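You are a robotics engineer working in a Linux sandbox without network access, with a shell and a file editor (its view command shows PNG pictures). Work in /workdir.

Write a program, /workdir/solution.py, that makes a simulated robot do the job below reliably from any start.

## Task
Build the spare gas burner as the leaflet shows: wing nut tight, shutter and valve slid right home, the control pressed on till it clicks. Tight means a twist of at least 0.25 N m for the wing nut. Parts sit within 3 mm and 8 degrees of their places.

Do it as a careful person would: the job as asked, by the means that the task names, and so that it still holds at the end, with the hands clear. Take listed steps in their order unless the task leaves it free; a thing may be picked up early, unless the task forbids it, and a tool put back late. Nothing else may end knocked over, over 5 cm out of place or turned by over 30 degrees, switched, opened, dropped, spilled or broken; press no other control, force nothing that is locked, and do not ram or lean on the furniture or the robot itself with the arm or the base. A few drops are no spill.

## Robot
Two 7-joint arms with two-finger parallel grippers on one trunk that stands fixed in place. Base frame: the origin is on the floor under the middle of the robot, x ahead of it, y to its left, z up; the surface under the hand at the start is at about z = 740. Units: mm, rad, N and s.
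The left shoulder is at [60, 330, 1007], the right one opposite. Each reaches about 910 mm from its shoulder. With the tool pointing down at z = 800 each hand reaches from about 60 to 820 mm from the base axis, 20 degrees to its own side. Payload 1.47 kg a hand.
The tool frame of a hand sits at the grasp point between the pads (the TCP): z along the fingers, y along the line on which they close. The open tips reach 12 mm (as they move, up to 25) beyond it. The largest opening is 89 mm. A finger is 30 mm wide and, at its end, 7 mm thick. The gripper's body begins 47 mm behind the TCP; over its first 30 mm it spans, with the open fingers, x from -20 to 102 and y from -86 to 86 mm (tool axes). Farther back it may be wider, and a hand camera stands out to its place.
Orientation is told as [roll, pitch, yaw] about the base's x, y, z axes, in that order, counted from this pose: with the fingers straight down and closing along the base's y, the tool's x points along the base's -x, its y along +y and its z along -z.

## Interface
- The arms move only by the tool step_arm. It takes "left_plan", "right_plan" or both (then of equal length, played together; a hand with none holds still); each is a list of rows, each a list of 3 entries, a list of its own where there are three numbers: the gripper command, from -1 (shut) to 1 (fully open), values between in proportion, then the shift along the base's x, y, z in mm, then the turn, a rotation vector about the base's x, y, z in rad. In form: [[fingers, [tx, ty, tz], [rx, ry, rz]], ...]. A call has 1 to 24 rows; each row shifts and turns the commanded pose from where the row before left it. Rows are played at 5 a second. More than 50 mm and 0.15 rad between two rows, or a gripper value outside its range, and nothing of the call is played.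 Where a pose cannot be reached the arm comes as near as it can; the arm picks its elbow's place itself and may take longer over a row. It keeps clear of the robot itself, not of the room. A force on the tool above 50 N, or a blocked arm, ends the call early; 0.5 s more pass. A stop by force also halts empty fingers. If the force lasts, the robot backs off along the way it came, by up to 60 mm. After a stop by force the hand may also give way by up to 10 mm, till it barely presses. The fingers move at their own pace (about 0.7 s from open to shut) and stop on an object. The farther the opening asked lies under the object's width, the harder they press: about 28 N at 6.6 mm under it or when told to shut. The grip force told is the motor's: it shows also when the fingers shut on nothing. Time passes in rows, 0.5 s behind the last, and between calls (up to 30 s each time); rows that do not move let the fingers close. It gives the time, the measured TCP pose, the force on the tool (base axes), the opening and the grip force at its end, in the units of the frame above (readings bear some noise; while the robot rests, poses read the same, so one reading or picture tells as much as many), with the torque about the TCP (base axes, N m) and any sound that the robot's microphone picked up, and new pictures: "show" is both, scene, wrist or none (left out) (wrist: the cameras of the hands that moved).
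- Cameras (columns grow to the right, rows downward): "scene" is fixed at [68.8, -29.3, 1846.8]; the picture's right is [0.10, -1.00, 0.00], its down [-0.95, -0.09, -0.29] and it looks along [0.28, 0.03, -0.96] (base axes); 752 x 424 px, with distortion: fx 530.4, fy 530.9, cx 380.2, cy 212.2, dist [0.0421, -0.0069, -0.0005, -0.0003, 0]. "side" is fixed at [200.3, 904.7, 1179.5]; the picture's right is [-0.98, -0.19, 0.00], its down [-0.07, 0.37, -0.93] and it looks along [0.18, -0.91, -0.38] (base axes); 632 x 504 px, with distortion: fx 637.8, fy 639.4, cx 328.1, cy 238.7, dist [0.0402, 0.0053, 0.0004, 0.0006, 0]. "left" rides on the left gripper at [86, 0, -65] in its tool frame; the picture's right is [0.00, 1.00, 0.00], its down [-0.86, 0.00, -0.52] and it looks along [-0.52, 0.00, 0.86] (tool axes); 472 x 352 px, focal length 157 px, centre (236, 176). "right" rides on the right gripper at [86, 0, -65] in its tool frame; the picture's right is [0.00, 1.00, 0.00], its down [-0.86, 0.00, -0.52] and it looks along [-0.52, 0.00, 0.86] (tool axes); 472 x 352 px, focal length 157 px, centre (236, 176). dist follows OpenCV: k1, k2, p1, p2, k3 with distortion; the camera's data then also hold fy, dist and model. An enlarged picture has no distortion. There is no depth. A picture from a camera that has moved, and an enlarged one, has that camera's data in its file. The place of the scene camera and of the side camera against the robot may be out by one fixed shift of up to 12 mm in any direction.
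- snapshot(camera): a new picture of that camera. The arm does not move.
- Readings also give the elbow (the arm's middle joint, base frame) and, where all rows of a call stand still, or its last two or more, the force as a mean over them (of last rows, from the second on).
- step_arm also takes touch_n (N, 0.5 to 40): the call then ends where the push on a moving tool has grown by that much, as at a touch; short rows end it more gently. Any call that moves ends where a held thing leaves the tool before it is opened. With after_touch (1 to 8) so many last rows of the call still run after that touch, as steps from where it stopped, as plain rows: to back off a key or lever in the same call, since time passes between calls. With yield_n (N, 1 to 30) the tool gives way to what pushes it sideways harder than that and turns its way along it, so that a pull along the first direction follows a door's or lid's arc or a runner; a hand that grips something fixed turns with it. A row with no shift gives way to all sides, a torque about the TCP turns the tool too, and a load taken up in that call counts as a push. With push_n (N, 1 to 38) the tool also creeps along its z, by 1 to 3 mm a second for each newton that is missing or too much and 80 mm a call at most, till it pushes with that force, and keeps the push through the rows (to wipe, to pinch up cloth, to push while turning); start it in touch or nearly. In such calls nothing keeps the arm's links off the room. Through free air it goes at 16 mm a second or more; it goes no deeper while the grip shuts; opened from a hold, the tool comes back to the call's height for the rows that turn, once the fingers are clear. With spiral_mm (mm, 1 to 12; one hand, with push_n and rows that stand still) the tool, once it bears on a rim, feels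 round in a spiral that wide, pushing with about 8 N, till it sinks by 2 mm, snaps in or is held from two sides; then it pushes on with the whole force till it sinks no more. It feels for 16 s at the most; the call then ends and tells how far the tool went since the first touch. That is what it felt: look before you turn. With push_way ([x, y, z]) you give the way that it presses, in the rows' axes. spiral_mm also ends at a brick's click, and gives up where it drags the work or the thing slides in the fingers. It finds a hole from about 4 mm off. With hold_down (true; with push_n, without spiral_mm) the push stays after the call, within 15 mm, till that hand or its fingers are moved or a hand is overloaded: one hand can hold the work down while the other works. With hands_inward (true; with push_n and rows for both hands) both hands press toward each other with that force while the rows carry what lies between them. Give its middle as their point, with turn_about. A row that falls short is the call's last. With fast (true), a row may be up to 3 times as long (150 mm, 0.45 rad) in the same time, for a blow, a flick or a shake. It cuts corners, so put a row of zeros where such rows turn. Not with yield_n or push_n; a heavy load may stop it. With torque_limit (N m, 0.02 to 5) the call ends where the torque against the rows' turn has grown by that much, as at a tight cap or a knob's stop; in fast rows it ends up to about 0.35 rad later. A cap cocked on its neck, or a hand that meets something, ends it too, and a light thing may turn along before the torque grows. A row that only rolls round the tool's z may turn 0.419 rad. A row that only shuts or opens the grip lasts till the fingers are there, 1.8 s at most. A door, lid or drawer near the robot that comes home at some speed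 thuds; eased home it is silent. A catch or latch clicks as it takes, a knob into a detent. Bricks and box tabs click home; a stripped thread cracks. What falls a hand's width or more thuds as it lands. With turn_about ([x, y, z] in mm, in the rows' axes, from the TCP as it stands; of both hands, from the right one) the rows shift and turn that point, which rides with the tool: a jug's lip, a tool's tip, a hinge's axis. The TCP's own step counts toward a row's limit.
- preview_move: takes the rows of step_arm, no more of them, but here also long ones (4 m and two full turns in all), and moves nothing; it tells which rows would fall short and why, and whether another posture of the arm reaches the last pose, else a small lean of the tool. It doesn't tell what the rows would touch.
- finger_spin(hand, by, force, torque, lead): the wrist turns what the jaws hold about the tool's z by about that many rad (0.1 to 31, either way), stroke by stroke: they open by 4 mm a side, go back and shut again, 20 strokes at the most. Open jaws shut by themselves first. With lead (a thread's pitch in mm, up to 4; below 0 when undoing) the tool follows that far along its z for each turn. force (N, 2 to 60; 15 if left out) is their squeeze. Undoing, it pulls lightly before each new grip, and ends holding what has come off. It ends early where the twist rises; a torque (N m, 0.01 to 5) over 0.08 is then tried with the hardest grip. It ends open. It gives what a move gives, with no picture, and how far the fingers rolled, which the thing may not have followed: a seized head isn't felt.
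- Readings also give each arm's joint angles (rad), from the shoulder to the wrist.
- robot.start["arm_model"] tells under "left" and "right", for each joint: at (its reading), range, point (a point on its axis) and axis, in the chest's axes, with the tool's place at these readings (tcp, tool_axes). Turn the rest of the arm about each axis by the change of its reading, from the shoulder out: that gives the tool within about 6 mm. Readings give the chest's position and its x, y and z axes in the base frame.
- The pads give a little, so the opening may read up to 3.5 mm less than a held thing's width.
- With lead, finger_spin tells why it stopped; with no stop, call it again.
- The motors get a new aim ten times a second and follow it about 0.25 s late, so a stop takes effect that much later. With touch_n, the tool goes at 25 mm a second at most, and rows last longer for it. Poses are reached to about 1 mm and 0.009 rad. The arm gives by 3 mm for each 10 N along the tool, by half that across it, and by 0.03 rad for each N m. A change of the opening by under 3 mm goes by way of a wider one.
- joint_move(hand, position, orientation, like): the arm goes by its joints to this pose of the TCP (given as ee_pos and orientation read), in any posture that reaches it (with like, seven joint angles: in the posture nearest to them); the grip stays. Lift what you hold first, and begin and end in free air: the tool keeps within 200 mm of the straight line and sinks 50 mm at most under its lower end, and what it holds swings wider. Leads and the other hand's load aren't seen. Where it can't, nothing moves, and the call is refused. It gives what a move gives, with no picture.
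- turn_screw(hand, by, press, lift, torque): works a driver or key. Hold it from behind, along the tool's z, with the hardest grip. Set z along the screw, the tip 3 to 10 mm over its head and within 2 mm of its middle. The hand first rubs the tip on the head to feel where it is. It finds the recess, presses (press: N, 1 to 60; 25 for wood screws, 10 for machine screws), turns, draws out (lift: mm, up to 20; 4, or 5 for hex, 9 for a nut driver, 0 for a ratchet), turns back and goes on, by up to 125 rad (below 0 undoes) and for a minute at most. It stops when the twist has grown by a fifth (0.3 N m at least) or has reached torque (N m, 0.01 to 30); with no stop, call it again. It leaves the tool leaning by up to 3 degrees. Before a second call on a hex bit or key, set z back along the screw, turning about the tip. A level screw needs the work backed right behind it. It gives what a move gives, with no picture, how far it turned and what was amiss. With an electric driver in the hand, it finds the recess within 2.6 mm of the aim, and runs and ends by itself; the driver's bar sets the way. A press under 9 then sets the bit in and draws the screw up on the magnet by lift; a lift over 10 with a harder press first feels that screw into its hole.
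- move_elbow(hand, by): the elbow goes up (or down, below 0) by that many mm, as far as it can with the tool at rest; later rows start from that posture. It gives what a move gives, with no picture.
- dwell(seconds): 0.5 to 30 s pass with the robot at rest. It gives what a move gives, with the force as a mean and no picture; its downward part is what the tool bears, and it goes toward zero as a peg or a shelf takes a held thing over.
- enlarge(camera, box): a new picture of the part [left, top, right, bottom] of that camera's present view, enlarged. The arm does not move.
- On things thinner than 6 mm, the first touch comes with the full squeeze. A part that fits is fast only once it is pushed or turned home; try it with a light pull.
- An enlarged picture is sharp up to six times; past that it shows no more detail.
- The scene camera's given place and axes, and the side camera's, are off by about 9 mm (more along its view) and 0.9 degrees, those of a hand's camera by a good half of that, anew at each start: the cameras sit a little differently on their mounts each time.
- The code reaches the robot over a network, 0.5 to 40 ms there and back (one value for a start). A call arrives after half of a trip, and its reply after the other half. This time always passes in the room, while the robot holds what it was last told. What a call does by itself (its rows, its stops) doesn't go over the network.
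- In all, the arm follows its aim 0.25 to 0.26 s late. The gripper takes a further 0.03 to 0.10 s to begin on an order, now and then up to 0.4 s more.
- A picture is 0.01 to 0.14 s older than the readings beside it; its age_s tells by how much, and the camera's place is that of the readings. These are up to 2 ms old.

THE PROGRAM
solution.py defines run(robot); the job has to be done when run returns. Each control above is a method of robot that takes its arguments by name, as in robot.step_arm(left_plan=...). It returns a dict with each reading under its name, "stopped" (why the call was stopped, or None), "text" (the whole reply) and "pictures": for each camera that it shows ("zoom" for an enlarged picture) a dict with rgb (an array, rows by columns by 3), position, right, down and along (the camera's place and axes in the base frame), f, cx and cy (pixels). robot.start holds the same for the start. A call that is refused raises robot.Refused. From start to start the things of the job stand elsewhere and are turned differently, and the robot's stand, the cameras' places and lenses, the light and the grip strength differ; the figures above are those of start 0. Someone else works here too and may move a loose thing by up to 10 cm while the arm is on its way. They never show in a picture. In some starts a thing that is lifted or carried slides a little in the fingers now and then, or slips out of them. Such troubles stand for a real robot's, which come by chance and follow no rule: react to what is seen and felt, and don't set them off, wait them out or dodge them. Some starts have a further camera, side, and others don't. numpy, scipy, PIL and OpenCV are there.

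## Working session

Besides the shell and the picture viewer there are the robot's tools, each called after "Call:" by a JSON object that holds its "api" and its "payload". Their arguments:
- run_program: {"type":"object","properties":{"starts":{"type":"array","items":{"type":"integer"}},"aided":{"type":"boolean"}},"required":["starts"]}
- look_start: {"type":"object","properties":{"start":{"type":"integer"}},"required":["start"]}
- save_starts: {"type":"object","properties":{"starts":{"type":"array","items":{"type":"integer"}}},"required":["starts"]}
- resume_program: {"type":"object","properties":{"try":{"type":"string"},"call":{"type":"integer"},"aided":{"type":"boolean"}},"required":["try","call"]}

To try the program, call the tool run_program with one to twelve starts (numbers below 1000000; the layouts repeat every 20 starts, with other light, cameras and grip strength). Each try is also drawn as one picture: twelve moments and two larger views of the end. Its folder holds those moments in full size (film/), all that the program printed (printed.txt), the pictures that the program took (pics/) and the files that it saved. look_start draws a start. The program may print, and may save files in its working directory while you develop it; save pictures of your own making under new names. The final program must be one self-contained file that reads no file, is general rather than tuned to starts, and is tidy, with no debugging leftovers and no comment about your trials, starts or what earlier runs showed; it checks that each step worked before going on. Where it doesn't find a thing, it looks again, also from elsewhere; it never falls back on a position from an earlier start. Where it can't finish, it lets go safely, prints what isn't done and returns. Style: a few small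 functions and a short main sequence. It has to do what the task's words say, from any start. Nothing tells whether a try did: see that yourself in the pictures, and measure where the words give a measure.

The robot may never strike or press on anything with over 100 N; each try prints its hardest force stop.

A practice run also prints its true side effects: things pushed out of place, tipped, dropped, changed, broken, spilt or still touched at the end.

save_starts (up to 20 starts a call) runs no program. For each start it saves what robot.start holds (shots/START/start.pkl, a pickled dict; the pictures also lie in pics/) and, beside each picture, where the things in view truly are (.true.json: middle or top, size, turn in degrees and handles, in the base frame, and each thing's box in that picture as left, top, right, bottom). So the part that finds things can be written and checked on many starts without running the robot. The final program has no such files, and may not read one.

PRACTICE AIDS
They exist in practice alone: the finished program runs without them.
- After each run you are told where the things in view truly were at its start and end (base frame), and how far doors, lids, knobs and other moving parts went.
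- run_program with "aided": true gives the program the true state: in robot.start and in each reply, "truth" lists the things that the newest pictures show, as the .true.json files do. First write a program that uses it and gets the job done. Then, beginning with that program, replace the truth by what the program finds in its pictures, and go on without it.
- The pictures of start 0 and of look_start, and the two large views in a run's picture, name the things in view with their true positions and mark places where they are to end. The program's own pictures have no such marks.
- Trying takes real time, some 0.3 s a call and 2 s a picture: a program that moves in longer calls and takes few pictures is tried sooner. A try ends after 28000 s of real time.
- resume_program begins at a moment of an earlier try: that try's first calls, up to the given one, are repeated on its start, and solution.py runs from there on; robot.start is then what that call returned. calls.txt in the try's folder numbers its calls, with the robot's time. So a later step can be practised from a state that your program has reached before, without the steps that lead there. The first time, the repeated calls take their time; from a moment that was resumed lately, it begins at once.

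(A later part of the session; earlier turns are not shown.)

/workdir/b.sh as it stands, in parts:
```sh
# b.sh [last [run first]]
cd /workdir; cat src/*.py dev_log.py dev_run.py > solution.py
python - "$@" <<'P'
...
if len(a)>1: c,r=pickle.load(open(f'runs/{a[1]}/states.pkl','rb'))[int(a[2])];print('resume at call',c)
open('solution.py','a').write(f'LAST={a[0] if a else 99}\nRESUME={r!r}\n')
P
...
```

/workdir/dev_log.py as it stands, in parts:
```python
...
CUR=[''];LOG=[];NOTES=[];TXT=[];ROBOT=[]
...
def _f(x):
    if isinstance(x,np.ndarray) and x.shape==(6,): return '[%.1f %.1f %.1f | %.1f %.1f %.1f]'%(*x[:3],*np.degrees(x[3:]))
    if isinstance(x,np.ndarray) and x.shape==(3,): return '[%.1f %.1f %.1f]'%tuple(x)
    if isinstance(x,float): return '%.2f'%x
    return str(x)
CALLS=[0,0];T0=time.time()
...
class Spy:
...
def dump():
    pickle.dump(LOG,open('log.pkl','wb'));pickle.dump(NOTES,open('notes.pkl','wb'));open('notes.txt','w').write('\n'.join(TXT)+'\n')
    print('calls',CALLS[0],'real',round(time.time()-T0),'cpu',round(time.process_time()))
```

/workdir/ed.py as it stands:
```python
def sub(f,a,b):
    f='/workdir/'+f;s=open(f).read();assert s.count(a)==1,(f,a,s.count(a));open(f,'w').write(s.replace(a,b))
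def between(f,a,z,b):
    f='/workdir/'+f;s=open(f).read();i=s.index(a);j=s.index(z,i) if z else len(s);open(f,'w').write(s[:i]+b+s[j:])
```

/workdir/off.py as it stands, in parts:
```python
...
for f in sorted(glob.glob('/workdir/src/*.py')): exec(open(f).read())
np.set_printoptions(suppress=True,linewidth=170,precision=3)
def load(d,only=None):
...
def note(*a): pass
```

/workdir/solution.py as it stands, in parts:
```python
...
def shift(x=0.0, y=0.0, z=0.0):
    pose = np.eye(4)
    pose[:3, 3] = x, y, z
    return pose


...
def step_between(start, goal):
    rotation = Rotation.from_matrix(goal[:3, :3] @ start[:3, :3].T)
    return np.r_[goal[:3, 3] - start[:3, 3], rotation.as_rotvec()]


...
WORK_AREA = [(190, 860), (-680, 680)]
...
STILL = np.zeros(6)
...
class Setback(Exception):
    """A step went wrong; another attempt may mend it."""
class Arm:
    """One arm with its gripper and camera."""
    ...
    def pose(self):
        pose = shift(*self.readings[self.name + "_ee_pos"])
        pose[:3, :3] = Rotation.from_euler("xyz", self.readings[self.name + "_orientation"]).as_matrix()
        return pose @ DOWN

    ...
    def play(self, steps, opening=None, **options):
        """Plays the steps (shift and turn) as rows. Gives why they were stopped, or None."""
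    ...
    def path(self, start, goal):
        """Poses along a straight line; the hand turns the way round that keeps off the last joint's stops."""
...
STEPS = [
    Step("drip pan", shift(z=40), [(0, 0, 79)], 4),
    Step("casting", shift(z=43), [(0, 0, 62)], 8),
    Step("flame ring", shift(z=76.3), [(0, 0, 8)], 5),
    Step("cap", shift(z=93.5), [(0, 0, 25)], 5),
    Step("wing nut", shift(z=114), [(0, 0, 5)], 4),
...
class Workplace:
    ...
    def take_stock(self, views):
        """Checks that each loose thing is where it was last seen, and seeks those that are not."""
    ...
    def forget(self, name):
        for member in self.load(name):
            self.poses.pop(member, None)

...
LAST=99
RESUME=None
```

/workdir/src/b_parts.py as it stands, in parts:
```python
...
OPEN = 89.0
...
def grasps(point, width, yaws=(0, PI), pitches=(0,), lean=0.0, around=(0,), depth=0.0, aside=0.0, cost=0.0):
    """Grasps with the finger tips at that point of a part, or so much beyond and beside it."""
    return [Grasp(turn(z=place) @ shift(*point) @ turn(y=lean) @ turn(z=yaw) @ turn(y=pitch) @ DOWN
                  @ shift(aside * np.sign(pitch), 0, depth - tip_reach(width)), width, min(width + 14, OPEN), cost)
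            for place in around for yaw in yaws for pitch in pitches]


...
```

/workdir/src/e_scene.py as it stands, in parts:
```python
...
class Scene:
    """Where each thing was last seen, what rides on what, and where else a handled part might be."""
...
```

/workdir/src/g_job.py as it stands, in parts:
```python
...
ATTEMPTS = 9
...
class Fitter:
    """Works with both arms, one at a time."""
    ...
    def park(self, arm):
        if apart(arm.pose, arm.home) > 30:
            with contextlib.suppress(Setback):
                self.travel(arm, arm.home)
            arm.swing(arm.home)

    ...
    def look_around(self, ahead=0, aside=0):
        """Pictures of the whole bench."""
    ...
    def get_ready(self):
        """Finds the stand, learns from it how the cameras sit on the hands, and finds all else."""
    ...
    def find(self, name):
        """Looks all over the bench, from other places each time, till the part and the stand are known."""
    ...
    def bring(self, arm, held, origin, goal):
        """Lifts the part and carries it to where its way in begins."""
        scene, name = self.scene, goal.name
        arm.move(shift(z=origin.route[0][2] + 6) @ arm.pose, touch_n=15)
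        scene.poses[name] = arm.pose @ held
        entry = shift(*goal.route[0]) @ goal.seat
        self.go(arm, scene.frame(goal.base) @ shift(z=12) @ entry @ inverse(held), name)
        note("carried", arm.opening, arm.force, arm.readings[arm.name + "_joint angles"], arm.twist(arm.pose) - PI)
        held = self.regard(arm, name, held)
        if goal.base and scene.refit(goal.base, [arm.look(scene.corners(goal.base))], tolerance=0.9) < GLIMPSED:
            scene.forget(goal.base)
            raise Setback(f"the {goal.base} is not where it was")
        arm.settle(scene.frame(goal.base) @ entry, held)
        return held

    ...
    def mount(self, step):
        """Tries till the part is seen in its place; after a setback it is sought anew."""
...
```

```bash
            if np.mean(twists[-2:]) >= TIGHT:
                return print(f"wing nut: tightened with {twists[-1]:.2f} N m")
            height = self.take_wings(arm, height - 0.5)
        raise Setback("it does not get tight")

    def press(self, arm, held, place):
        """Presses the control down till it clicks."""
        for force in (18, 24):
            for _ in range(10):
                arm.play([(0, 0, -1, 0, 0, 0), (0, 0, -1, 0, 0, 0), STILL, STILL])
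                note("press", arm.force, (arm.pose @ held)[:3, 3])
                if any(sound in arm.readings["text"] for sound in ("snap", "click")):
                    return print("control: heard it click")
                if arm.force[2] > force:
                    break
            held = self.regard(arm, place.name, held)
            away, angle = self.scene.offset(place)
            if away[2] < 1 and angle < 0.1:
                return
        arm.slide((0, 0, 8), 40)
        raise Setback("it does not click")

    def fasten(self, arm, held, step):
        if step.name == "wing nut":
            self.screw(arm)
        if step.name == "control":
            self.press(arm, held, step)
            arm.lean(np.array([0, 0, 1.0]), -4)
        if step.name in ("shutter", "valve", "control"):
            arm.lean(-self.scene.poses["stand"][:3, 0], 3)
            note("leant", arm.force)

    def release(self, plan, place):
        """Lets go, backs off, and sees where the part has come to rest."""
        arm, scene, name = plan.arm, self.scene, place.name
        arm.play([STILL], plan.grasp.opening)
        views = [arm.look(scene.corners(name))]
        arm.move(arm.within_reach(arm.pose @ shift(z=-60)), touch_n=6)
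        if place.base:
            scene.refit(place.base, [arm.look(scene.corners(place.base))], tolerance=0.9)
        if scene.refit(name, views + [arm.look(scene.corners(name))], slack=LOOSE) < SEEN:
            raise Setback("it did not stay where it was put")
        if place.base:
            scene.riders[name] = place.base, inverse(scene.poses[place.base]) @ scene.poses[name]

    def move_part(self, step, plan):
        """Takes the part to the plan's goal; where that fails, it is set down again where it was."""
        scene, (arm, _, origin, goal) = self.scene, plan
        started, held = scene.started(step), self.grip(plan)
        scene.riders.pop(step.name, None)
        scene.hints[step.name] = [origin.seat, scene.frame(goal.base) @ goal.seat]
        try:
            if not started:
                held = self.bring(arm, held, origin, goal)
            held = self.put_in(arm, held, goal, goal.route[-1:] if started else goal.route)
            if goal.base == "stand":
                self.fasten(arm, held, step)
        except self.troubles as trouble:
            note("TROUBLE", trouble)
            scene.poses[step.name] = arm.pose @ held
            if arm.holding and not ("stand" in scene.poses and scene.started(step)):
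                self.put_in(arm, self.bring(arm, held, origin, origin), origin, origin.route)
            raise
        self.release(plan, goal)

    def let_go(self):
        for arm in self.arms:
            if arm.asked == 0:
                with contextlib.suppress(*self.troubles):
                    arm.play([STILL], arm.opening + 14)
                    arm.move(arm.pose @ shift(z=-30), touch_n=8)

    def mount(self, step):
        """Tries till the part is seen in its place; after a setback it is sought anew."""
        scene, name, fastened = self.scene, step.name, False
        for _ in range(ATTEMPTS):
            self.find(name)
            spot = scene.middle(name)
            try:
                plan, fastened = self.approach(step), False
                self.move_part(step, plan)
                fastened = plan.goal.base == "stand"
                if fastened and not scene.seated(step):
                    raise Setback("it does not seem to sit right")
            except self.troubles as trouble:
                print(f"{name}: {trouble}")
                note("SETBACK", name, trouble)
                self.let_go()
                now = scene.middle(name) if name in scene.poses else spot
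                self.look_closely(name, now + unit(spot - now) * min(length(spot - now) / 2, 70))
            if fastened and {name, "stand"} <= set(scene.poses) and scene.seated(step):
                scene.riders[name] = "stand", inverse(scene.poses["stand"]) @ scene.poses[name]
                return
        raise Setback(f"the {name} could not be put in")
E
python - <<'E'
from ed import *
f='src/g_job.py'
sub(f,"raise Lost(","raise Setback(")
sub(f,"TIGHT = 0.42\n","TIGHT = 0.42\nSURVEYS = [(0, 0), (110, 60), (-90, -60)]\n")
between('off.py','def offline_work',None,'')
sub('off.py',"v.rgb=p['rgb'];","v.rgb=p['rgb'];v.no=i;")
E
cat > t_d.py <<'E'
from off import *
import off
class A(Arm):
    def __init__(s,name): s.name=name;s.side=1 if name=='left' else -1;s.shoulder=np.array([60,330*s.side,1007.])
arms=[A('left'),A('right')]
def scene_of(n):
    S=Scene();tr=truth(n);tr['holder']=tr.pop('full holder',None);tr['shutter rest']=tr.pop('shutter on rest')
    if tr['holder'] is None: tr['holder']=shift(303,341,740)@turn(z=np.radians(-172))
    for k,p in tr.items(): S.remember(k,p)
    S.remember('leaflet',shift(S.poses['stand'][0,3]+150,0,740));return S
if __name__=='__main__':
  for k,P in PARTS.items():
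    if len(P.attitudes)>1: print(k,[[round(max([carry(t,hand_corners(g.width))[:,2].min()-740 for s in P.spins if (t:=a@s@g.tool)[2,2]<-.69],default=-99),1) for g in P.grasps if g.cost==1 and g.width>13] for a in P.attitudes])
  for a in arms: p=shift(450,100,900)@turn(z=1)@DOWN;print(a.twist(p),a.side*(heading(p@DOWN)-a.bearing(p))%(2*PI),a.yaw(p))
  for n in range(20):
    S=scene_of(n);out=[];off.note=lambda *a:out.append(a);t=time.time();s=''
    for st in STEPS:
        try: p=make_plan(S,arms,st)
        except Setback as e: print(e)
        o=out[-1];s+=f' {o[2][0]}{o[3]}:{o[4]+o[5]:.1f}'+('' if o[7]=='stand' else f'>{o[7]}');S.riders.pop(st.name,0);S.poses[st.name]=S.poses['stand']@st.seat
    print(n,s,round(time.time()-t))
E
python t_d.py
```

```text
shutter [[np.float64(-10.2), np.float64(2.1)], [np.float64(0.8), np.float64(-11.6)]]
valve [[np.float64(17.7), np.float64(2.6), np.float64(17.7), np.float64(2.6)], [np.float64(-24.5), -99, -99, np.float64(-9.4)], [-99, np.float64(-9.4), np.float64(-24.5), -99]]
control [[np.float64(-1.3), np.float64(-13.6), -99, -99], [np.float64(-8.5), np.float64(3.8), np.float64(3.8), np.float64(-8.5)], [-99, -99, np.float64(-13.5), np.float64(-1.2)]]
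pot support [[np.float64(-30.7), -99, -99, np.float64(-15.2)], [-99, np.float64(-15.2), np.float64(-30.7), -99]]
1.5328438876193886 1.5328438876193888 0.9999999999999999
6.117325321886966 6.117325321886966 -5.283185307179586
0  r0:0.4 r0:0.1 r0:0.2 r0:0.2 l0:0.6 l6:0.1 l0:0.3 l1:0.8 r0:0.0 l5:0.1 l0:0.1 l0:0.1 l5:0.2 1
1  r1:0.4 r0:0.3 r0:0.4 r0:0.5 r0:0.9 l7:0.1 r1:0.4 r1:1.1 r0:0.0 r5:2.1 l1:0.9 l5:0.2 l5:0.2 1
2  r0:0.4 r1:0.6 r0:0.4 r0:0.2 r0:0.9 l0:0.0 r0:0.3 r1:0.8 r0:0.0 l5:0.1 l5:0.1 l5:1.2 l0:0.2 1
3  r1:0.4 r0:0.2 r0:0.2 r0:0.2 r0:0.6 l7:0.5 r1:0.4 r0:0.9 r0:0.0 l0:0.9 l0:0.1 l0:0.2 l5:0.3 1
4  r0:0.5 l1:0.2 r0:0.5 r0:0.7 l0:0.8 l7:0.6 r1:0.3 r0:0.8 r0:0.0 l5:0.1 l0:0.2 l0:0.2 l5:0.1 1
5  l1:0.4 l1:0.2 r0:0.2 r0:0.2 r0:0.8 l7:0.1 l0:0.3 l1:0.8 l0:0.0 l5:0.1 l0:0.4 l5:0.2 l5:0.1 1
6  r1:0.4 r0:0.2 r0:0.2 r0:0.5 r0:30.3 l7:0.1 r1:0.4 r0:1.0 r0:0.0 r5:1.1 l0:0.6 l5:0.2 l5:0.1 1
7  r1:0.4 r1:0.5 r0:0.2 r0:0.2 r0:0.6 l7:0.1 r1:0.4 r1:1.1 r0:0.0 r10:1.3 l0:0.3 l5:0.2 l5:0.2 1
8  l1:0.4 l1:0.4 r0:0.2 r0:0.3 l0:0.9 l7:0.1 l0:0.3 l1:1.0 r0:0.0 l0:0.3 l0:0.0 l0:0.1 l5:0.5 1
9  l1:0.4 r0:0.2 r0:0.2 r0:0.2 l0:0.6 l7:0.1 l0:0.3 l1:1.0 l0:0.0 l5:0.1 l0:0.3 l5:0.2 l5:0.1 1
10  r0:0.5 l1:0.2 r0:0.2 r0:0.3 l0:0.6 l7:0.1 l0:0.3 r0:0.9 r0:0.0 l5:0.1 l0:0.2 l0:0.2 l5:0.1 1
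11  r1:0.4 r0:0.2 r0:0.2 r0:0.2 r0:0.7 l0:0.4 l0:0.3 r0:1.1 r0:0.0 l5:0.1 l0:0.3 l0:0.3 l5:0.1 1Traceback (most recent call last):
  File "/workdir/t_d.py", line 16, in <module>
    S=scene_of(n);out=[];off.note=lambda *a:out.append(a);t=time.time();s=''
  File "/workdir/t_d.py", line 7, in scene_of
    S=Scene();tr=truth(n);tr['holder']=tr.pop('full holder',None);tr['shutter rest']=tr.pop('shutter on rest')
                                                                                     ~~~~~~^^^^^^^^^^^^^^^^^^^
KeyError: 'shutter on rest'
```

```bash
cd /workdir && python - <<'E'
from ed import *
sub('src/b_parts.py',"shift(aside * np.sign(pitch)","shift(-aside * np.sign(pitch)")
f='src/g_job.py'
sub(f,"            scene.forget(goal.base)\n","")
sub(f,"        for _ in range(ATTEMPTS):\n            self.find(name)\n","        for attempt in range(ATTEMPTS):\n            if attempt % 3 == 2:\n                scene.take_stock(self.look_around())\n            self.find(name)\n")
sub('t_d.py',"tr.pop('shutter on rest')","tr.pop('shutter on rest',shift(300,0,740))")
sub('dev_log.py',"np.set_printoptions(suppress=True,","np.set_printoptions(legacy='1.25',suppress=True,")
sub('off.py',"np.set_printoptions(suppress=True,","np.set_printoptions(legacy='1.25',suppress=True,")
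E
cat > dev_run.py <<'E'
def tr_note(robot,tag,cam):
    note(tag,[(t['centre'],t['yaw'],t['tilt']) for t in robot.snapshot(camera=cam).get('truth',[]) if t['name'].endswith(CUR[0].rstrip(' 1234')) and t['centre'][2] not in(793,827)])
def run(robot):
    robot=Spy(robot);S={};rng=np.random.default_rng(int(np.asarray(robot.start['pictures']['scene']['rgb']).sum()) if not RESUME else 0)
    todrop=set(DROPS);mv=Arm.move
    def move(arm,*goals,**o):
        if CUR[0] in todrop and arm.holding and len(goals)>3:
            todrop.discard(CUR[0]);k=int(rng.uniform(*SPAN)*len(goals))+1
            steps=[step_between(a,b) for leg in itertools.pairwise([arm.pose,*goals[:k+2]]) for a,b in itertools.pairwise(arm.path(*leg))]
            if len(steps)>6: arm.play(steps[:-6]);steps=steps[-6:]
            g=min(2*(arm.opening+12)/OPEN-1,1)
            arm.readings.update(robot.step_arm(**{arm.name+'_plan':[[g if i>=len(steps)-3 else -1,s[:3].tolist(),s[3:].tolist()] for i,s in enumerate(steps)]}))
            arm.play([STILL]*4,arm.opening);arm.asked=0;arm.readings[arm.name+'_width']=1.0
            tr_note(robot,'TESTDROP '+CUR[0]+' '+_f(arm.pose[:3,3]),arm.name);raise Setback('test drop')
        return mv(arm,*goals,**o)
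    Arm.move=move
    try:
        work=Fitter(robot);first=0;sc=work.scene
        if RESUME:
            first,sc.poses,sc.riders,mounts=pickle.loads(RESUME)
            for a,m in zip(work.arms,mounts): a.mount,a.bracket=m;a.asked=a.opening
        else: work.get_ready()
        for i,step in list(enumerate(STEPS))[first:LAST]:
            S[i]=(CALLS[0],pickle.dumps((i,sc.poses,sc.riders,[(a.mount,a.bracket) for a in work.arms])))
            CUR[0]=step.name
            try: work.mount(step)
            except Setback as e:
                print('FAILED',e);note('FAILED',e)
                if i in (1,2,3,7): break
        for arm in work.arms: work.park(arm)
    except Exception: print(traceback.format_exc()[-300:]);note(traceback.format_exc())
    dump();pickle.dump(S,open('states.pkl','wb'));pickle.dump(STOCK,open('stock.pkl','wb'))
STOCK=[];_ts=Scene.take_stock
def _take(self,views,area=WORK_AREA,wanted=None):
    STOCK.append(pickle.dumps((self.poses,self.riders,self.hints,[v.no for v in views],None if area is WORK_AREA else area,wanted)));_ts(self,views,area,wanted)
Scene.take_stock=_take
_print=print
def print(*a):
    if 'tightened' in str(a) or 'click' in str(a) or 'test drop' in str(a): note(*a)
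    else: _print(*a)
E
sed -i "s/^open('solution.py','a').write(f'LAST/import os;open('solution.py','a').write(f'DROPS={os.environ.get(\"DROPS\",\"[]\")};SPAN={os.environ.get(\"SPAN\",\"(0,.3)\")};LAST/" b.sh; sh b.sh; tail -2 solution.py; python t_d.py | sed -n '1,4p;19,26p'
```

```text
DROPS=[];SPAN=(0,.3);LAST=99
RESUME=None
shutter [[-10.2, 2.1], [0.8, -11.6]]
valve [[7.0, -8.1, 7.0, -8.1], [-13.8, -99, -99, 1.3], [-99, 1.3, -13.8, -99]]
control [[1.3, -11.0, -99, -99], [-11.0, 1.3, 1.3, -11.0], [-99, -99, -10.9, 1.4]]
pot support [[-14.3, -99, -99, 1.2], [-99, 1.2, -14.3, -99]]
12  r1:0.4 l1:0.5 r0:0.2 r0:0.2 r0:0.6 r7:0.6 r1:0.4 r0:0.9 r0:0.0 l5:0.4 r0:0.3 r0:0.0 l5:0.1 1
13  l0:0.4 l1:0.6 r0:0.2 r0:0.2 l0:0.8 l0:0.0 l1:0.3 r4:3.6>None l0:0.0 l5:0.2 l5:0.1 l0:0.4 l0:0.1 2
14  l1:0.4 l1:0.2 r0:0.2 r0:0.2 r0:0.7 l6:0.1 l0:0.3 r0:0.9 l0:0.0 l5:0.1 l0:0.1 l0:0.2 l5:0.2 1
15  r0:0.4 r0:0.2 r0:0.2 r0:0.2 r0:0.7 l6:0.1 r1:1.6 r0:0.9 r0:0.0 l5:0.9 l0:0.3 l5:0.2 l5:0.1 1
16  r0:0.5 l1:0.2 r0:0.5 r0:0.7 l0:0.7 l7:0.1 l0:0.3 l1:0.8 l0:0.0 l5:0.2 l0:0.1 l0:0.1 l5:0.4 1
17  r0:0.4 l1:0.2 r0:0.2 r0:0.2 r0:0.7 l7:0.1 l1:0.3 r0:0.9 r0:0.0 l5:0.3 l0:0.2 l5:0.2 l5:0.1 1
18  l1:0.4 l1:0.5 r0:0.5 r0:0.6 l0:0.7 l7:0.4 r1:0.3 l1:0.9 r0:0.0 l5:0.1 l0:0.1 l0:0.1 l5:0.2 1
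19  r1:0.5 l1:0.4 r0:1.3 l0:0.9 r0:1.6 l7:0.1 r0:0.4 r1:1.2 r0:0.1 l6:1.1 l0:0.6 l5:0.3 l5:0.1 1
```

```bash
cd /workdir && ls && wc -l src/* dev_*.py && cat b.sh && cat src/a_geom.py src/b_parts.py
```

```text
b.sh
base0.py
dev_log.py
dev_run.py
dev_run_main.py
dev_truth.py
dump.py
ed.py
fg.py
he.py
he0.pkl
he1.pkl
he2.pkl
mont.py
n.sh
o1.txt
o2.txt
off.py
pics
pm.py
pm2.py
pm3.py
refine.py
rf.py
runs
shots
solution.py
src
src_v1
st.py
start0
sv.py
t_a.py
t_b.py
t_c.py
t_d.py
t_search.py
tri.py
v.py
  154 src/a_geom.py
  137 src/b_parts.py
  224 src/c_vision.py
  192 src/d_arm.py
  141 src/e_scene.py
   86 src/f_plan.py
  316 src/g_job.py
   44 dev_log.py
   40 dev_run.py
   16 dev_run_main.py
    6 dev_truth.py
 1356 total
# b.sh [last [run first]]
cd /workdir; cat src/*.py dev_log.py dev_run.py > solution.py
python - "$@" <<'P'
import sys,pickle
a=sys.argv[1:];r=None
if len(a)>1: c,r=pickle.load(open(f'runs/{a[1]}/states.pkl','rb'))[int(a[2])];print('resume at call',c)
import os;open('solution.py','a').write(f'DROPS={os.environ.get("DROPS","[]")};SPAN={os.environ.get("SPAN","(0,.3)")};LAST={a[0] if a else 99}\nRESUME={r!r}\n')
P
python -c "import solution"
"""Builds the gas burner of the leaflet.

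Every part is described by a small 3-D model whose edges are fitted to the pictures of the hand cameras:
on the bench, in the fingers and at its place. Poses are 4 x 4 matrices, lengths are mm, angles rad.
"""
import contextlib
import functools
import itertools
from collections import namedtuple

import cv2
import numpy as np
from scipy.ndimage import maximum_filter1d
from scipy.optimize import least_squares
from scipy.spatial.distance import cdist
from scipy.spatial.transform import Rotation

PI = np.pi
BENCH = 740.0


# ---------------------------------------------------------------- poses

def shift(x=0.0, y=0.0, z=0.0):
    pose = np.eye(4)
    pose[:3, 3] = x, y, z
    return pose


def turn(x=0.0, y=0.0, z=0.0):
    pose = np.eye(4)
    pose[:3, :3] = cv2.Rodrigues(np.array([x, y, z], float))[0]
    return pose


def inverse(pose):
    return np.linalg.inv(pose)


def carry(pose, points):
    return np.asarray(points, float) @ pose[:3, :3].T + pose[:3, 3]


def nudged(pose, step):
    """The pose shifted by step[:3] and turned about its own origin by step[3:], both in base axes."""
    moved = turn(*step[3:6]) @ pose
    moved[:3, 3] = pose[:3, 3] + step[:3]
    return moved


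def step_between(start, goal):
    rotation = Rotation.from_matrix(goal[:3, :3] @ start[:3, :3].T)
    return np.r_[goal[:3, 3] - start[:3, 3], rotation.as_rotvec()]


def heading(pose):
    return np.arctan2(pose[1, 0], pose[0, 0])


def spun_like(pose, other):
    """The pose turned about its own z to be most like the other."""
    return pose @ turn(z=heading(inverse(pose) @ other))


def apart(one, other):
    """How far two poses differ, a turn of 0.02 rad counting as 1 mm."""
    return length(step_between(one, other) * (1, 1, 1, 50, 50, 50))


def length(vectors):
    return np.linalg.norm(vectors, axis=-1)


def unit(vectors):
    return vectors / (length(vectors)[..., None] + 1e-12)


# ---------------------------------------------------------------- shapes

def lathe(profile, sides=40, pose=np.eye(4)):
    """A solid turned about z from (radius, height) pairs, as a stack of rings."""
    angle = (np.arange(sides) + 0.5) * 2 * PI / sides
    grow = np.sqrt(2) if sides == 4 else 1 + (PI / sides) ** 2 / 3
    return carry(pose, [np.c_[grow * r * np.cos(angle), grow * r * np.sin(angle), np.full(sides, z)]
                        for r, z in profile])


def slab(outline, y0, y1):
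    """A solid drawn along y from a convex, anticlockwise outline of (x, z) pairs."""
    outline = np.array(outline, float)
    middle = np.broadcast_to(outline.mean(0), outline.shape)
    return np.array([np.insert(ring, 1, y, axis=1)
                     for ring, y in ((middle, y1), (outline, y1), (outline, y0), (middle, y0))])


def block(x0, x1, y0, y1, z0, z1):
    return slab([(x0, z0), (x1, z0), (x1, z1), (x0, z1)], y0, y1)


class Shape:
    """Triangles of some solids, and points along their edges with the two faces that meet there."""

    def __init__(self, solids, spacing=2.0):
        triangles, edges = [], []
        for a in solids:
            b, d = np.roll(a, -1, 1), np.roll(a, -1, 0)
            c = np.roll(b, -1, 0)
            normal = unit(np.cross(c - a, d - b))
            triangles += [np.stack(t, 2).reshape(-1, 3, 3) for t in ((a, b, c), (a, c, d))]
            edges += [np.stack((a, end, normal, np.roll(normal, 1, axis)), 2).reshape(-1, 4, 3)
                      for end, axis in ((b, 0), (d, 1))]
        triangles, self.edges = np.concatenate(triangles), np.concatenate(edges)
        normals = np.cross(triangles[:, 1] - triangles[:, 0], triangles[:, 2] - triangles[:, 0])
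        real = length(normals) > 1e-6
        self.triangles, self.normals = triangles[real], unit(normals[real])
        self.levels = np.sum(self.normals * self.triangles[:, 0], 1)
        self.corners = np.unique(self.triangles.reshape(-1, 3), axis=0)
        self.middle = (self.corners.min(0) + self.corners.max(0)) / 2
        self.radius = length(self.corners - self.middle).max()
        bend = np.sum(self.edges[:, 2] * self.edges[:, 3], 1)
        sizes = length(self.edges[:, 1] - self.edges[:, 0]) * (bend < 0.9999)
        ends = np.cumsum(sizes)
        marks = np.arange(spacing / 2, ends[-1], spacing)
        self.edge_of = np.searchsorted(ends, marks)
        self.share = 1 - (ends[self.edge_of] - marks) / sizes[self.edge_of]
        start, end, self.left, self.right = self.edges[self.edge_of].transpose(1, 0, 2)
        self.points, self.tangents = start + (end - start) * self.share[:, None], unit(end - start)
        self.sharp = bend[self.edge_of] < 0.85

    def cast(self, eye, points):
        """For rays from the eye to the points: the first triangle met (or -1), and how far before the point."""
        facing = np.flatnonzero(self.normals @ eye - self.levels > 1e-3)
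        if not len(facing) or not len(points):
            return np.full(len(points), -1), np.full(len(points), -np.inf)
        to_weights = np.linalg.inv(self.triangles[facing] - eye).astype(np.float32)
        rays = (points - eye).astype(np.float32)
        a, b, c = (rays @ np.ascontiguousarray(to_weights[:, :, k].T) for k in range(3))
        nearness = (a + b + c) * (np.minimum(np.minimum(a, b), c) > -1e-5)
        first, best = nearness.argmax(1), nearness.max(1)
        return np.where(best > 0, facing[first], -1), length(rays) * (1 - 1 / np.maximum(best, 1e-6))

    def visible_edges(self, eye):
        """The edge points that show from the eye, and which of them stand against the background."""
        left, right = (np.sum(n * (eye - self.points), 1) > 0 for n in (self.left, self.right))
        chosen = np.flatnonzero((left != right) | (self.sharp & left))
        chosen = chosen[self.cast(eye, self.points[chosen])[1] < 0.7]
        points = self.points[chosen]
        aside = 0.5 * unit(np.cross(self.tangents[chosen], points - eye))
        one, other = self.cast(eye, points + aside)[0], self.cast(eye, points - aside)[0]
        outline = (one < 0) | (other < 0)
        flush = ((np.sum(self.normals[one] * self.normals[other], 1) > 0.95)
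                 & (np.abs(self.levels[one] - self.levels[other]) < 0.6))
        shown = outline | ~flush
        return chosen[shown], outline[shown]


# ---------------------------------------------------------------- the parts

OPEN = 89.0
UPRIGHT, DOWN, ALONG_X = np.eye(4), turn(y=PI), turn(y=PI / 2)
SOCKETS = [turn(z=PI / 4 + k * PI / 2) @ shift(112) for k in range(4)]
HOLDER_SLOTS = [shift(0, y, 8) for y in (66, 22, -22, -66)]


def stand_solids():
    solids = [block(-89.7, 195.2, -21.8, 21.8, 36, 40), block(-21.9, 21.9, -89.7, 89.7, 36, 40),
              lathe([(0, 40), (3.9, 40), (3.9, 113.4), (3, 116.3), (0, 116.3)], 16),
              block(131.5, 135, -12, 12, 40, 47.6)]
    for k, socket in enumerate(SOCKETS):
        solids += [carry(turn(z=k * PI / 2), block(72.8, 89.7, -80, 80, 22.8, 40)),
                   lathe([(0, 3), (10.2, 3), (10.2, 69.4), (7.2, 69.4), (7.2, 40), (0, 40)], 4, socket),
                   lathe([(0, 0), (13.8, 0), (13.8, 3), (0, 3)], 14, socket)]
    for side in (1, -1):
        solids += [block(135.2, 195.2, 14.8 * side - 2.5, 14.8 * side + 2.5, 40, 47),
                   block(91.4, 105.2, 10.8 * side - 2.1, 10.8 * side + 2.1, 40, 49.8)]
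    return solids


def shield_solids():
    angle = np.radians(np.r_[np.linspace(13.2, 346.8, 46), 346.81, 360, 373.19])
    low, top = np.r_[np.zeros(46), np.full(3, 45.6)], np.full(49, 60.2)
    return [np.array([np.c_[r * np.cos(angle), r * np.sin(angle), z]
                      for r, z in ((72.5, low), (75.5, low), (75.5, top), (72.5, top))])]


def holder_solids():
    return [block(-54.5, 15.5, -85, 85, 0, 7)] + [
        lathe([(7, 7), (12.3, 7), (12.3, 40), (7, 40)], 4, shift(0, slot[1, 3])) for slot in HOLDER_SLOTS]


WING = slab([(6.8, 3), (14, 3.3), (19.3, 11.4), (17.5, 18.4), (12.2, 18.6), (6.8, 10.3)], -1.9, 1.9)
SOLIDS = {
    "stand": stand_solids(),
    "drip pan": [lathe([(5, 0), (58.5, 0), (62.4, 13.9), (59.2, 13.9), (56.7, 2.8), (5, 2.8)], 48)],
    "casting": [lathe([(4.9, 13.5), (38, 13.5), (38, 39), (31.9, 39), (31.9, 17), (4.9, 17)]),
                lathe([(0, 36), (10.4, 36), (10.4, 104.4), (14.9, 109.4), (14.9, 113.6), (11.8, 113.6),
                       (11.8, 135.1), (0, 135.1)], 24, shift(z=26.7) @ ALONG_X),
                block(92.7, 104.3, -7.2, 7.2, 0, 17)],
    "flame ring": [lathe([(27.4, 0), (31, 0), (31, 5.8), (40, 5.8), (40, 17.1), (27.4, 17.1)])],
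    "cap": [lathe([(4.9, 0), (41.3, 0), (41.3, 3), (14, 4), (14, 13.4), (4.9, 13.4)])],
    "wing nut": [lathe([(4.6, 0), (8.2, 0), (8.2, 10.4), (4.6, 10.4)], 24), WING, carry(turn(z=PI), WING)],
    "wind shield": shield_solids(),
    "shutter": [lathe([(13.8, -9.9), (16.3, -9.9), (16.3, 9.9), (13.8, 9.9)], 32)],
    "shutter rest": [block(-20, 20, -20, 20, 0, 4), block(-20, 20, 11.5, 20, 4, 9.2), block(-20, 20, -20, -11.5, 4, 9.2)],
    "valve": [block(-15, 15, -11.8, 11.8, 0, 40),
              lathe([(0, 40), (7.8, 40), (7.8, 46.9), (3.45, 46.9), (3.45, 58.1), (2.4, 59), (0, 59)], 20),
              lathe([(0, -31.3), (2.9, -31.3), (5, -29.5), (5, -15), (0, -15)], 16, shift(z=28.2) @ ALONG_X),
              lathe([(0, 15), (6.8, 15), (6.8, 29.7), (0, 29.7)], 16, shift(z=28.2) @ ALONG_X)],
    "control": [lathe([(0, 0), (15.6, 0), (15.6, 12.4), (15.2, 12.4), (15.2, 15.6), (13, 18.1), (0, 18.1)], 32)],
    "pot support": [block(-6, 6, -6, 6, 0, 73), slab([(-57.6, 83.2), (-6, 73), (6, 73), (6, 92.5), (-57.6, 92.5)], -6, 6)],
    "holder": holder_solids(),
    "leaflet": [carry(turn(y=0.6), block(0, 4, y, y + 70, z, z + 80)) for y in range(-210, 210, 70) for z in range(2, 320, 80)],
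}
SHUTTER_ON_REST = shift(z=21.4) @ ALONG_X


def tip_reach(opening):
    """How far the finger tips reach beyond the TCP: they swing on links of 55 mm."""
    return np.sqrt(55 ** 2 - (opening / 2 - 9) ** 2) - 30


def hand_boxes(opening):
    """Pads, knuckles, links, body, camera and wrist as (x0, x1, y0, y1, z0, z1) in the tool frame."""
    tip, half = tip_reach(opening), opening / 2
    finger = [(-15, 15, half, half + 7, tip - 37, tip), (-15, 15, half + 2, half + 18, tip - 50, tip - 31),
              (-18, 18, min(half + 2, 20), max(half + 32, 58), -47, tip - 50)]
    return finger + [(x0, x1, -y1, -y0, z0, z1) for x0, x1, y0, y1, z0, z1 in finger] + [
        (-40, 40, -70, 70, -150, -47), (40, 104, -25, 25, -150, -47), (-60, 60, -60, 60, -310, -150)]


@functools.cache
def hand_corners(opening):
    return np.array([corner for box in hand_boxes(opening) for corner in itertools.product(box[:2], box[2:4], box[4:])])


Grasp = namedtuple("Grasp", "tool width opening cost")
Part = namedtuple("Part", "solids shape colours spins grasps attitudes")


def grasps(point, width, yaws=(0, PI), pitches=(0,), lean=0.0, around=(0,), depth=0.0, aside=0.0, cost=0.0):
    """Grasps with the finger tips at that point of a part, or so much beyond and beside it."""
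    return [Grasp(turn(z=place) @ shift(*point) @ turn(y=lean) @ turn(z=yaw) @ turn(y=pitch) @ DOWN
                  @ shift(-aside * np.sign(pitch), 0, depth - tip_reach(width)), width, min(width + 14, OPEN), cost)
            for place in around for yaw in yaws for pitch in pitches]


def part(name, colours, spins=(UPRIGHT,), holds=(), lies=(UPRIGHT,)):
    """spins are the turns that leave it looking the same; lies are the ways it can lie, the usual one first."""
    shape = Shape(SOLIDS[name], np.sqrt(Shape(SOLIDS[name]).radius) / 4.5)
    attitudes = [shift(z=BENCH - carry(way, shape.corners)[:, 2].min()) @ way for way in lies]
    return name, Part(SOLIDS[name], shape, colours, spins, holds, attitudes)


ROUND = [turn(z=k * PI / 12) for k in range(24)]
TWO_WAYS = ROUND[::12]
ACROSS, SLANTED = (PI / 2, -PI / 2), (PI / 4, -PI / 4)
SIDES = [turn(x=angle) for angle in ACROSS]
PARTS = dict([
    part("stand", ["dark"]),
    part("leaflet", ["paper"]),
    part("holder", ["wood", "dark"]),
    part("shutter rest", ["wood", "steel"], TWO_WAYS),
    part("drip pan", ["steel"], ROUND, grasps((57.8, 0, 4.3), 3.6, ACROSS, lean=0.235)),
    part("casting", ["dark"], holds=grasps((57, 0, 17), 20.8)),
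    part("flame ring", ["brass"], ROUND, grasps((0, 0, 5.5), 79.6, [0])),
    part("cap", ["dark"], ROUND, grasps((0, 0, 5.5), 27.2, [0])),
    part("wing nut", ["steel", "dark"], TWO_WAYS, grasps((0, 0, 3), 16.5, [0])),
    part("wind shield", ["red"], holds=[grasp for side in (1, -1) for grasp in grasps(
        (74, 0, 44), 3.6, [-side * PI / 2], around=side * np.radians([90, 120, 150, 180]))]),
    part("shutter", ["steel"], ROUND + [DOWN @ spin for spin in ROUND],
         grasps((0, 0, 6), 32.6, [0], ACROSS, depth=8) + grasps((0, 0, 5), 32.6, [0], SLANTED, depth=5, cost=1),
         [ALONG_X, UPRIGHT]),
    part("valve", ["brass"], lies=[UPRIGHT, *SIDES], holds=grasps((0, 0, 12), 23.8)
         + grasps((-0.8, 0, 28.2), 61, ACROSS, SLANTED, depth=7.4, aside=7.6, cost=1)
         + grasps((-0.8, 0, 28.2), 61, ACROSS, ACROSS, depth=8)),
    part("control", ["red", "dark"], ROUND, grasps((0, 0, 3), 31.3, [0])
         + grasps((0, 0, 13), 31, [0], SLANTED, depth=3.4, aside=-1.8, cost=1)
         + grasps((0, 0, 5), 31, [0], (0.75 * PI, -0.75 * PI), depth=3.4, aside=1.8, cost=1), [UPRIGHT, ALONG_X, DOWN]),
    part("pot support", ["dark"], lies=SIDES, holds=grasps((-25.8, 0, 88), 63.7, ACROSS, (0, 0.3, -0.3, 0.6, -0.6), depth=10)
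         + grasps((-8, 0, 84), 12, [PI], (0, 0.3, -0.3, 0.55), depth=12, cost=1)
         + grasps((-25.8, 0, 87.8), 63.7, ACROSS, SLANTED, depth=3.4, aside=11.6, cost=1)
         + grasps((0, 0, 54), 12, ACROSS, ACROSS, depth=4)),
])


def kind(name):
    return PARTS[name.rstrip(" 1234")]


def is_round(name):
    return len(kind(name).spins) >= len(ROUND)
```

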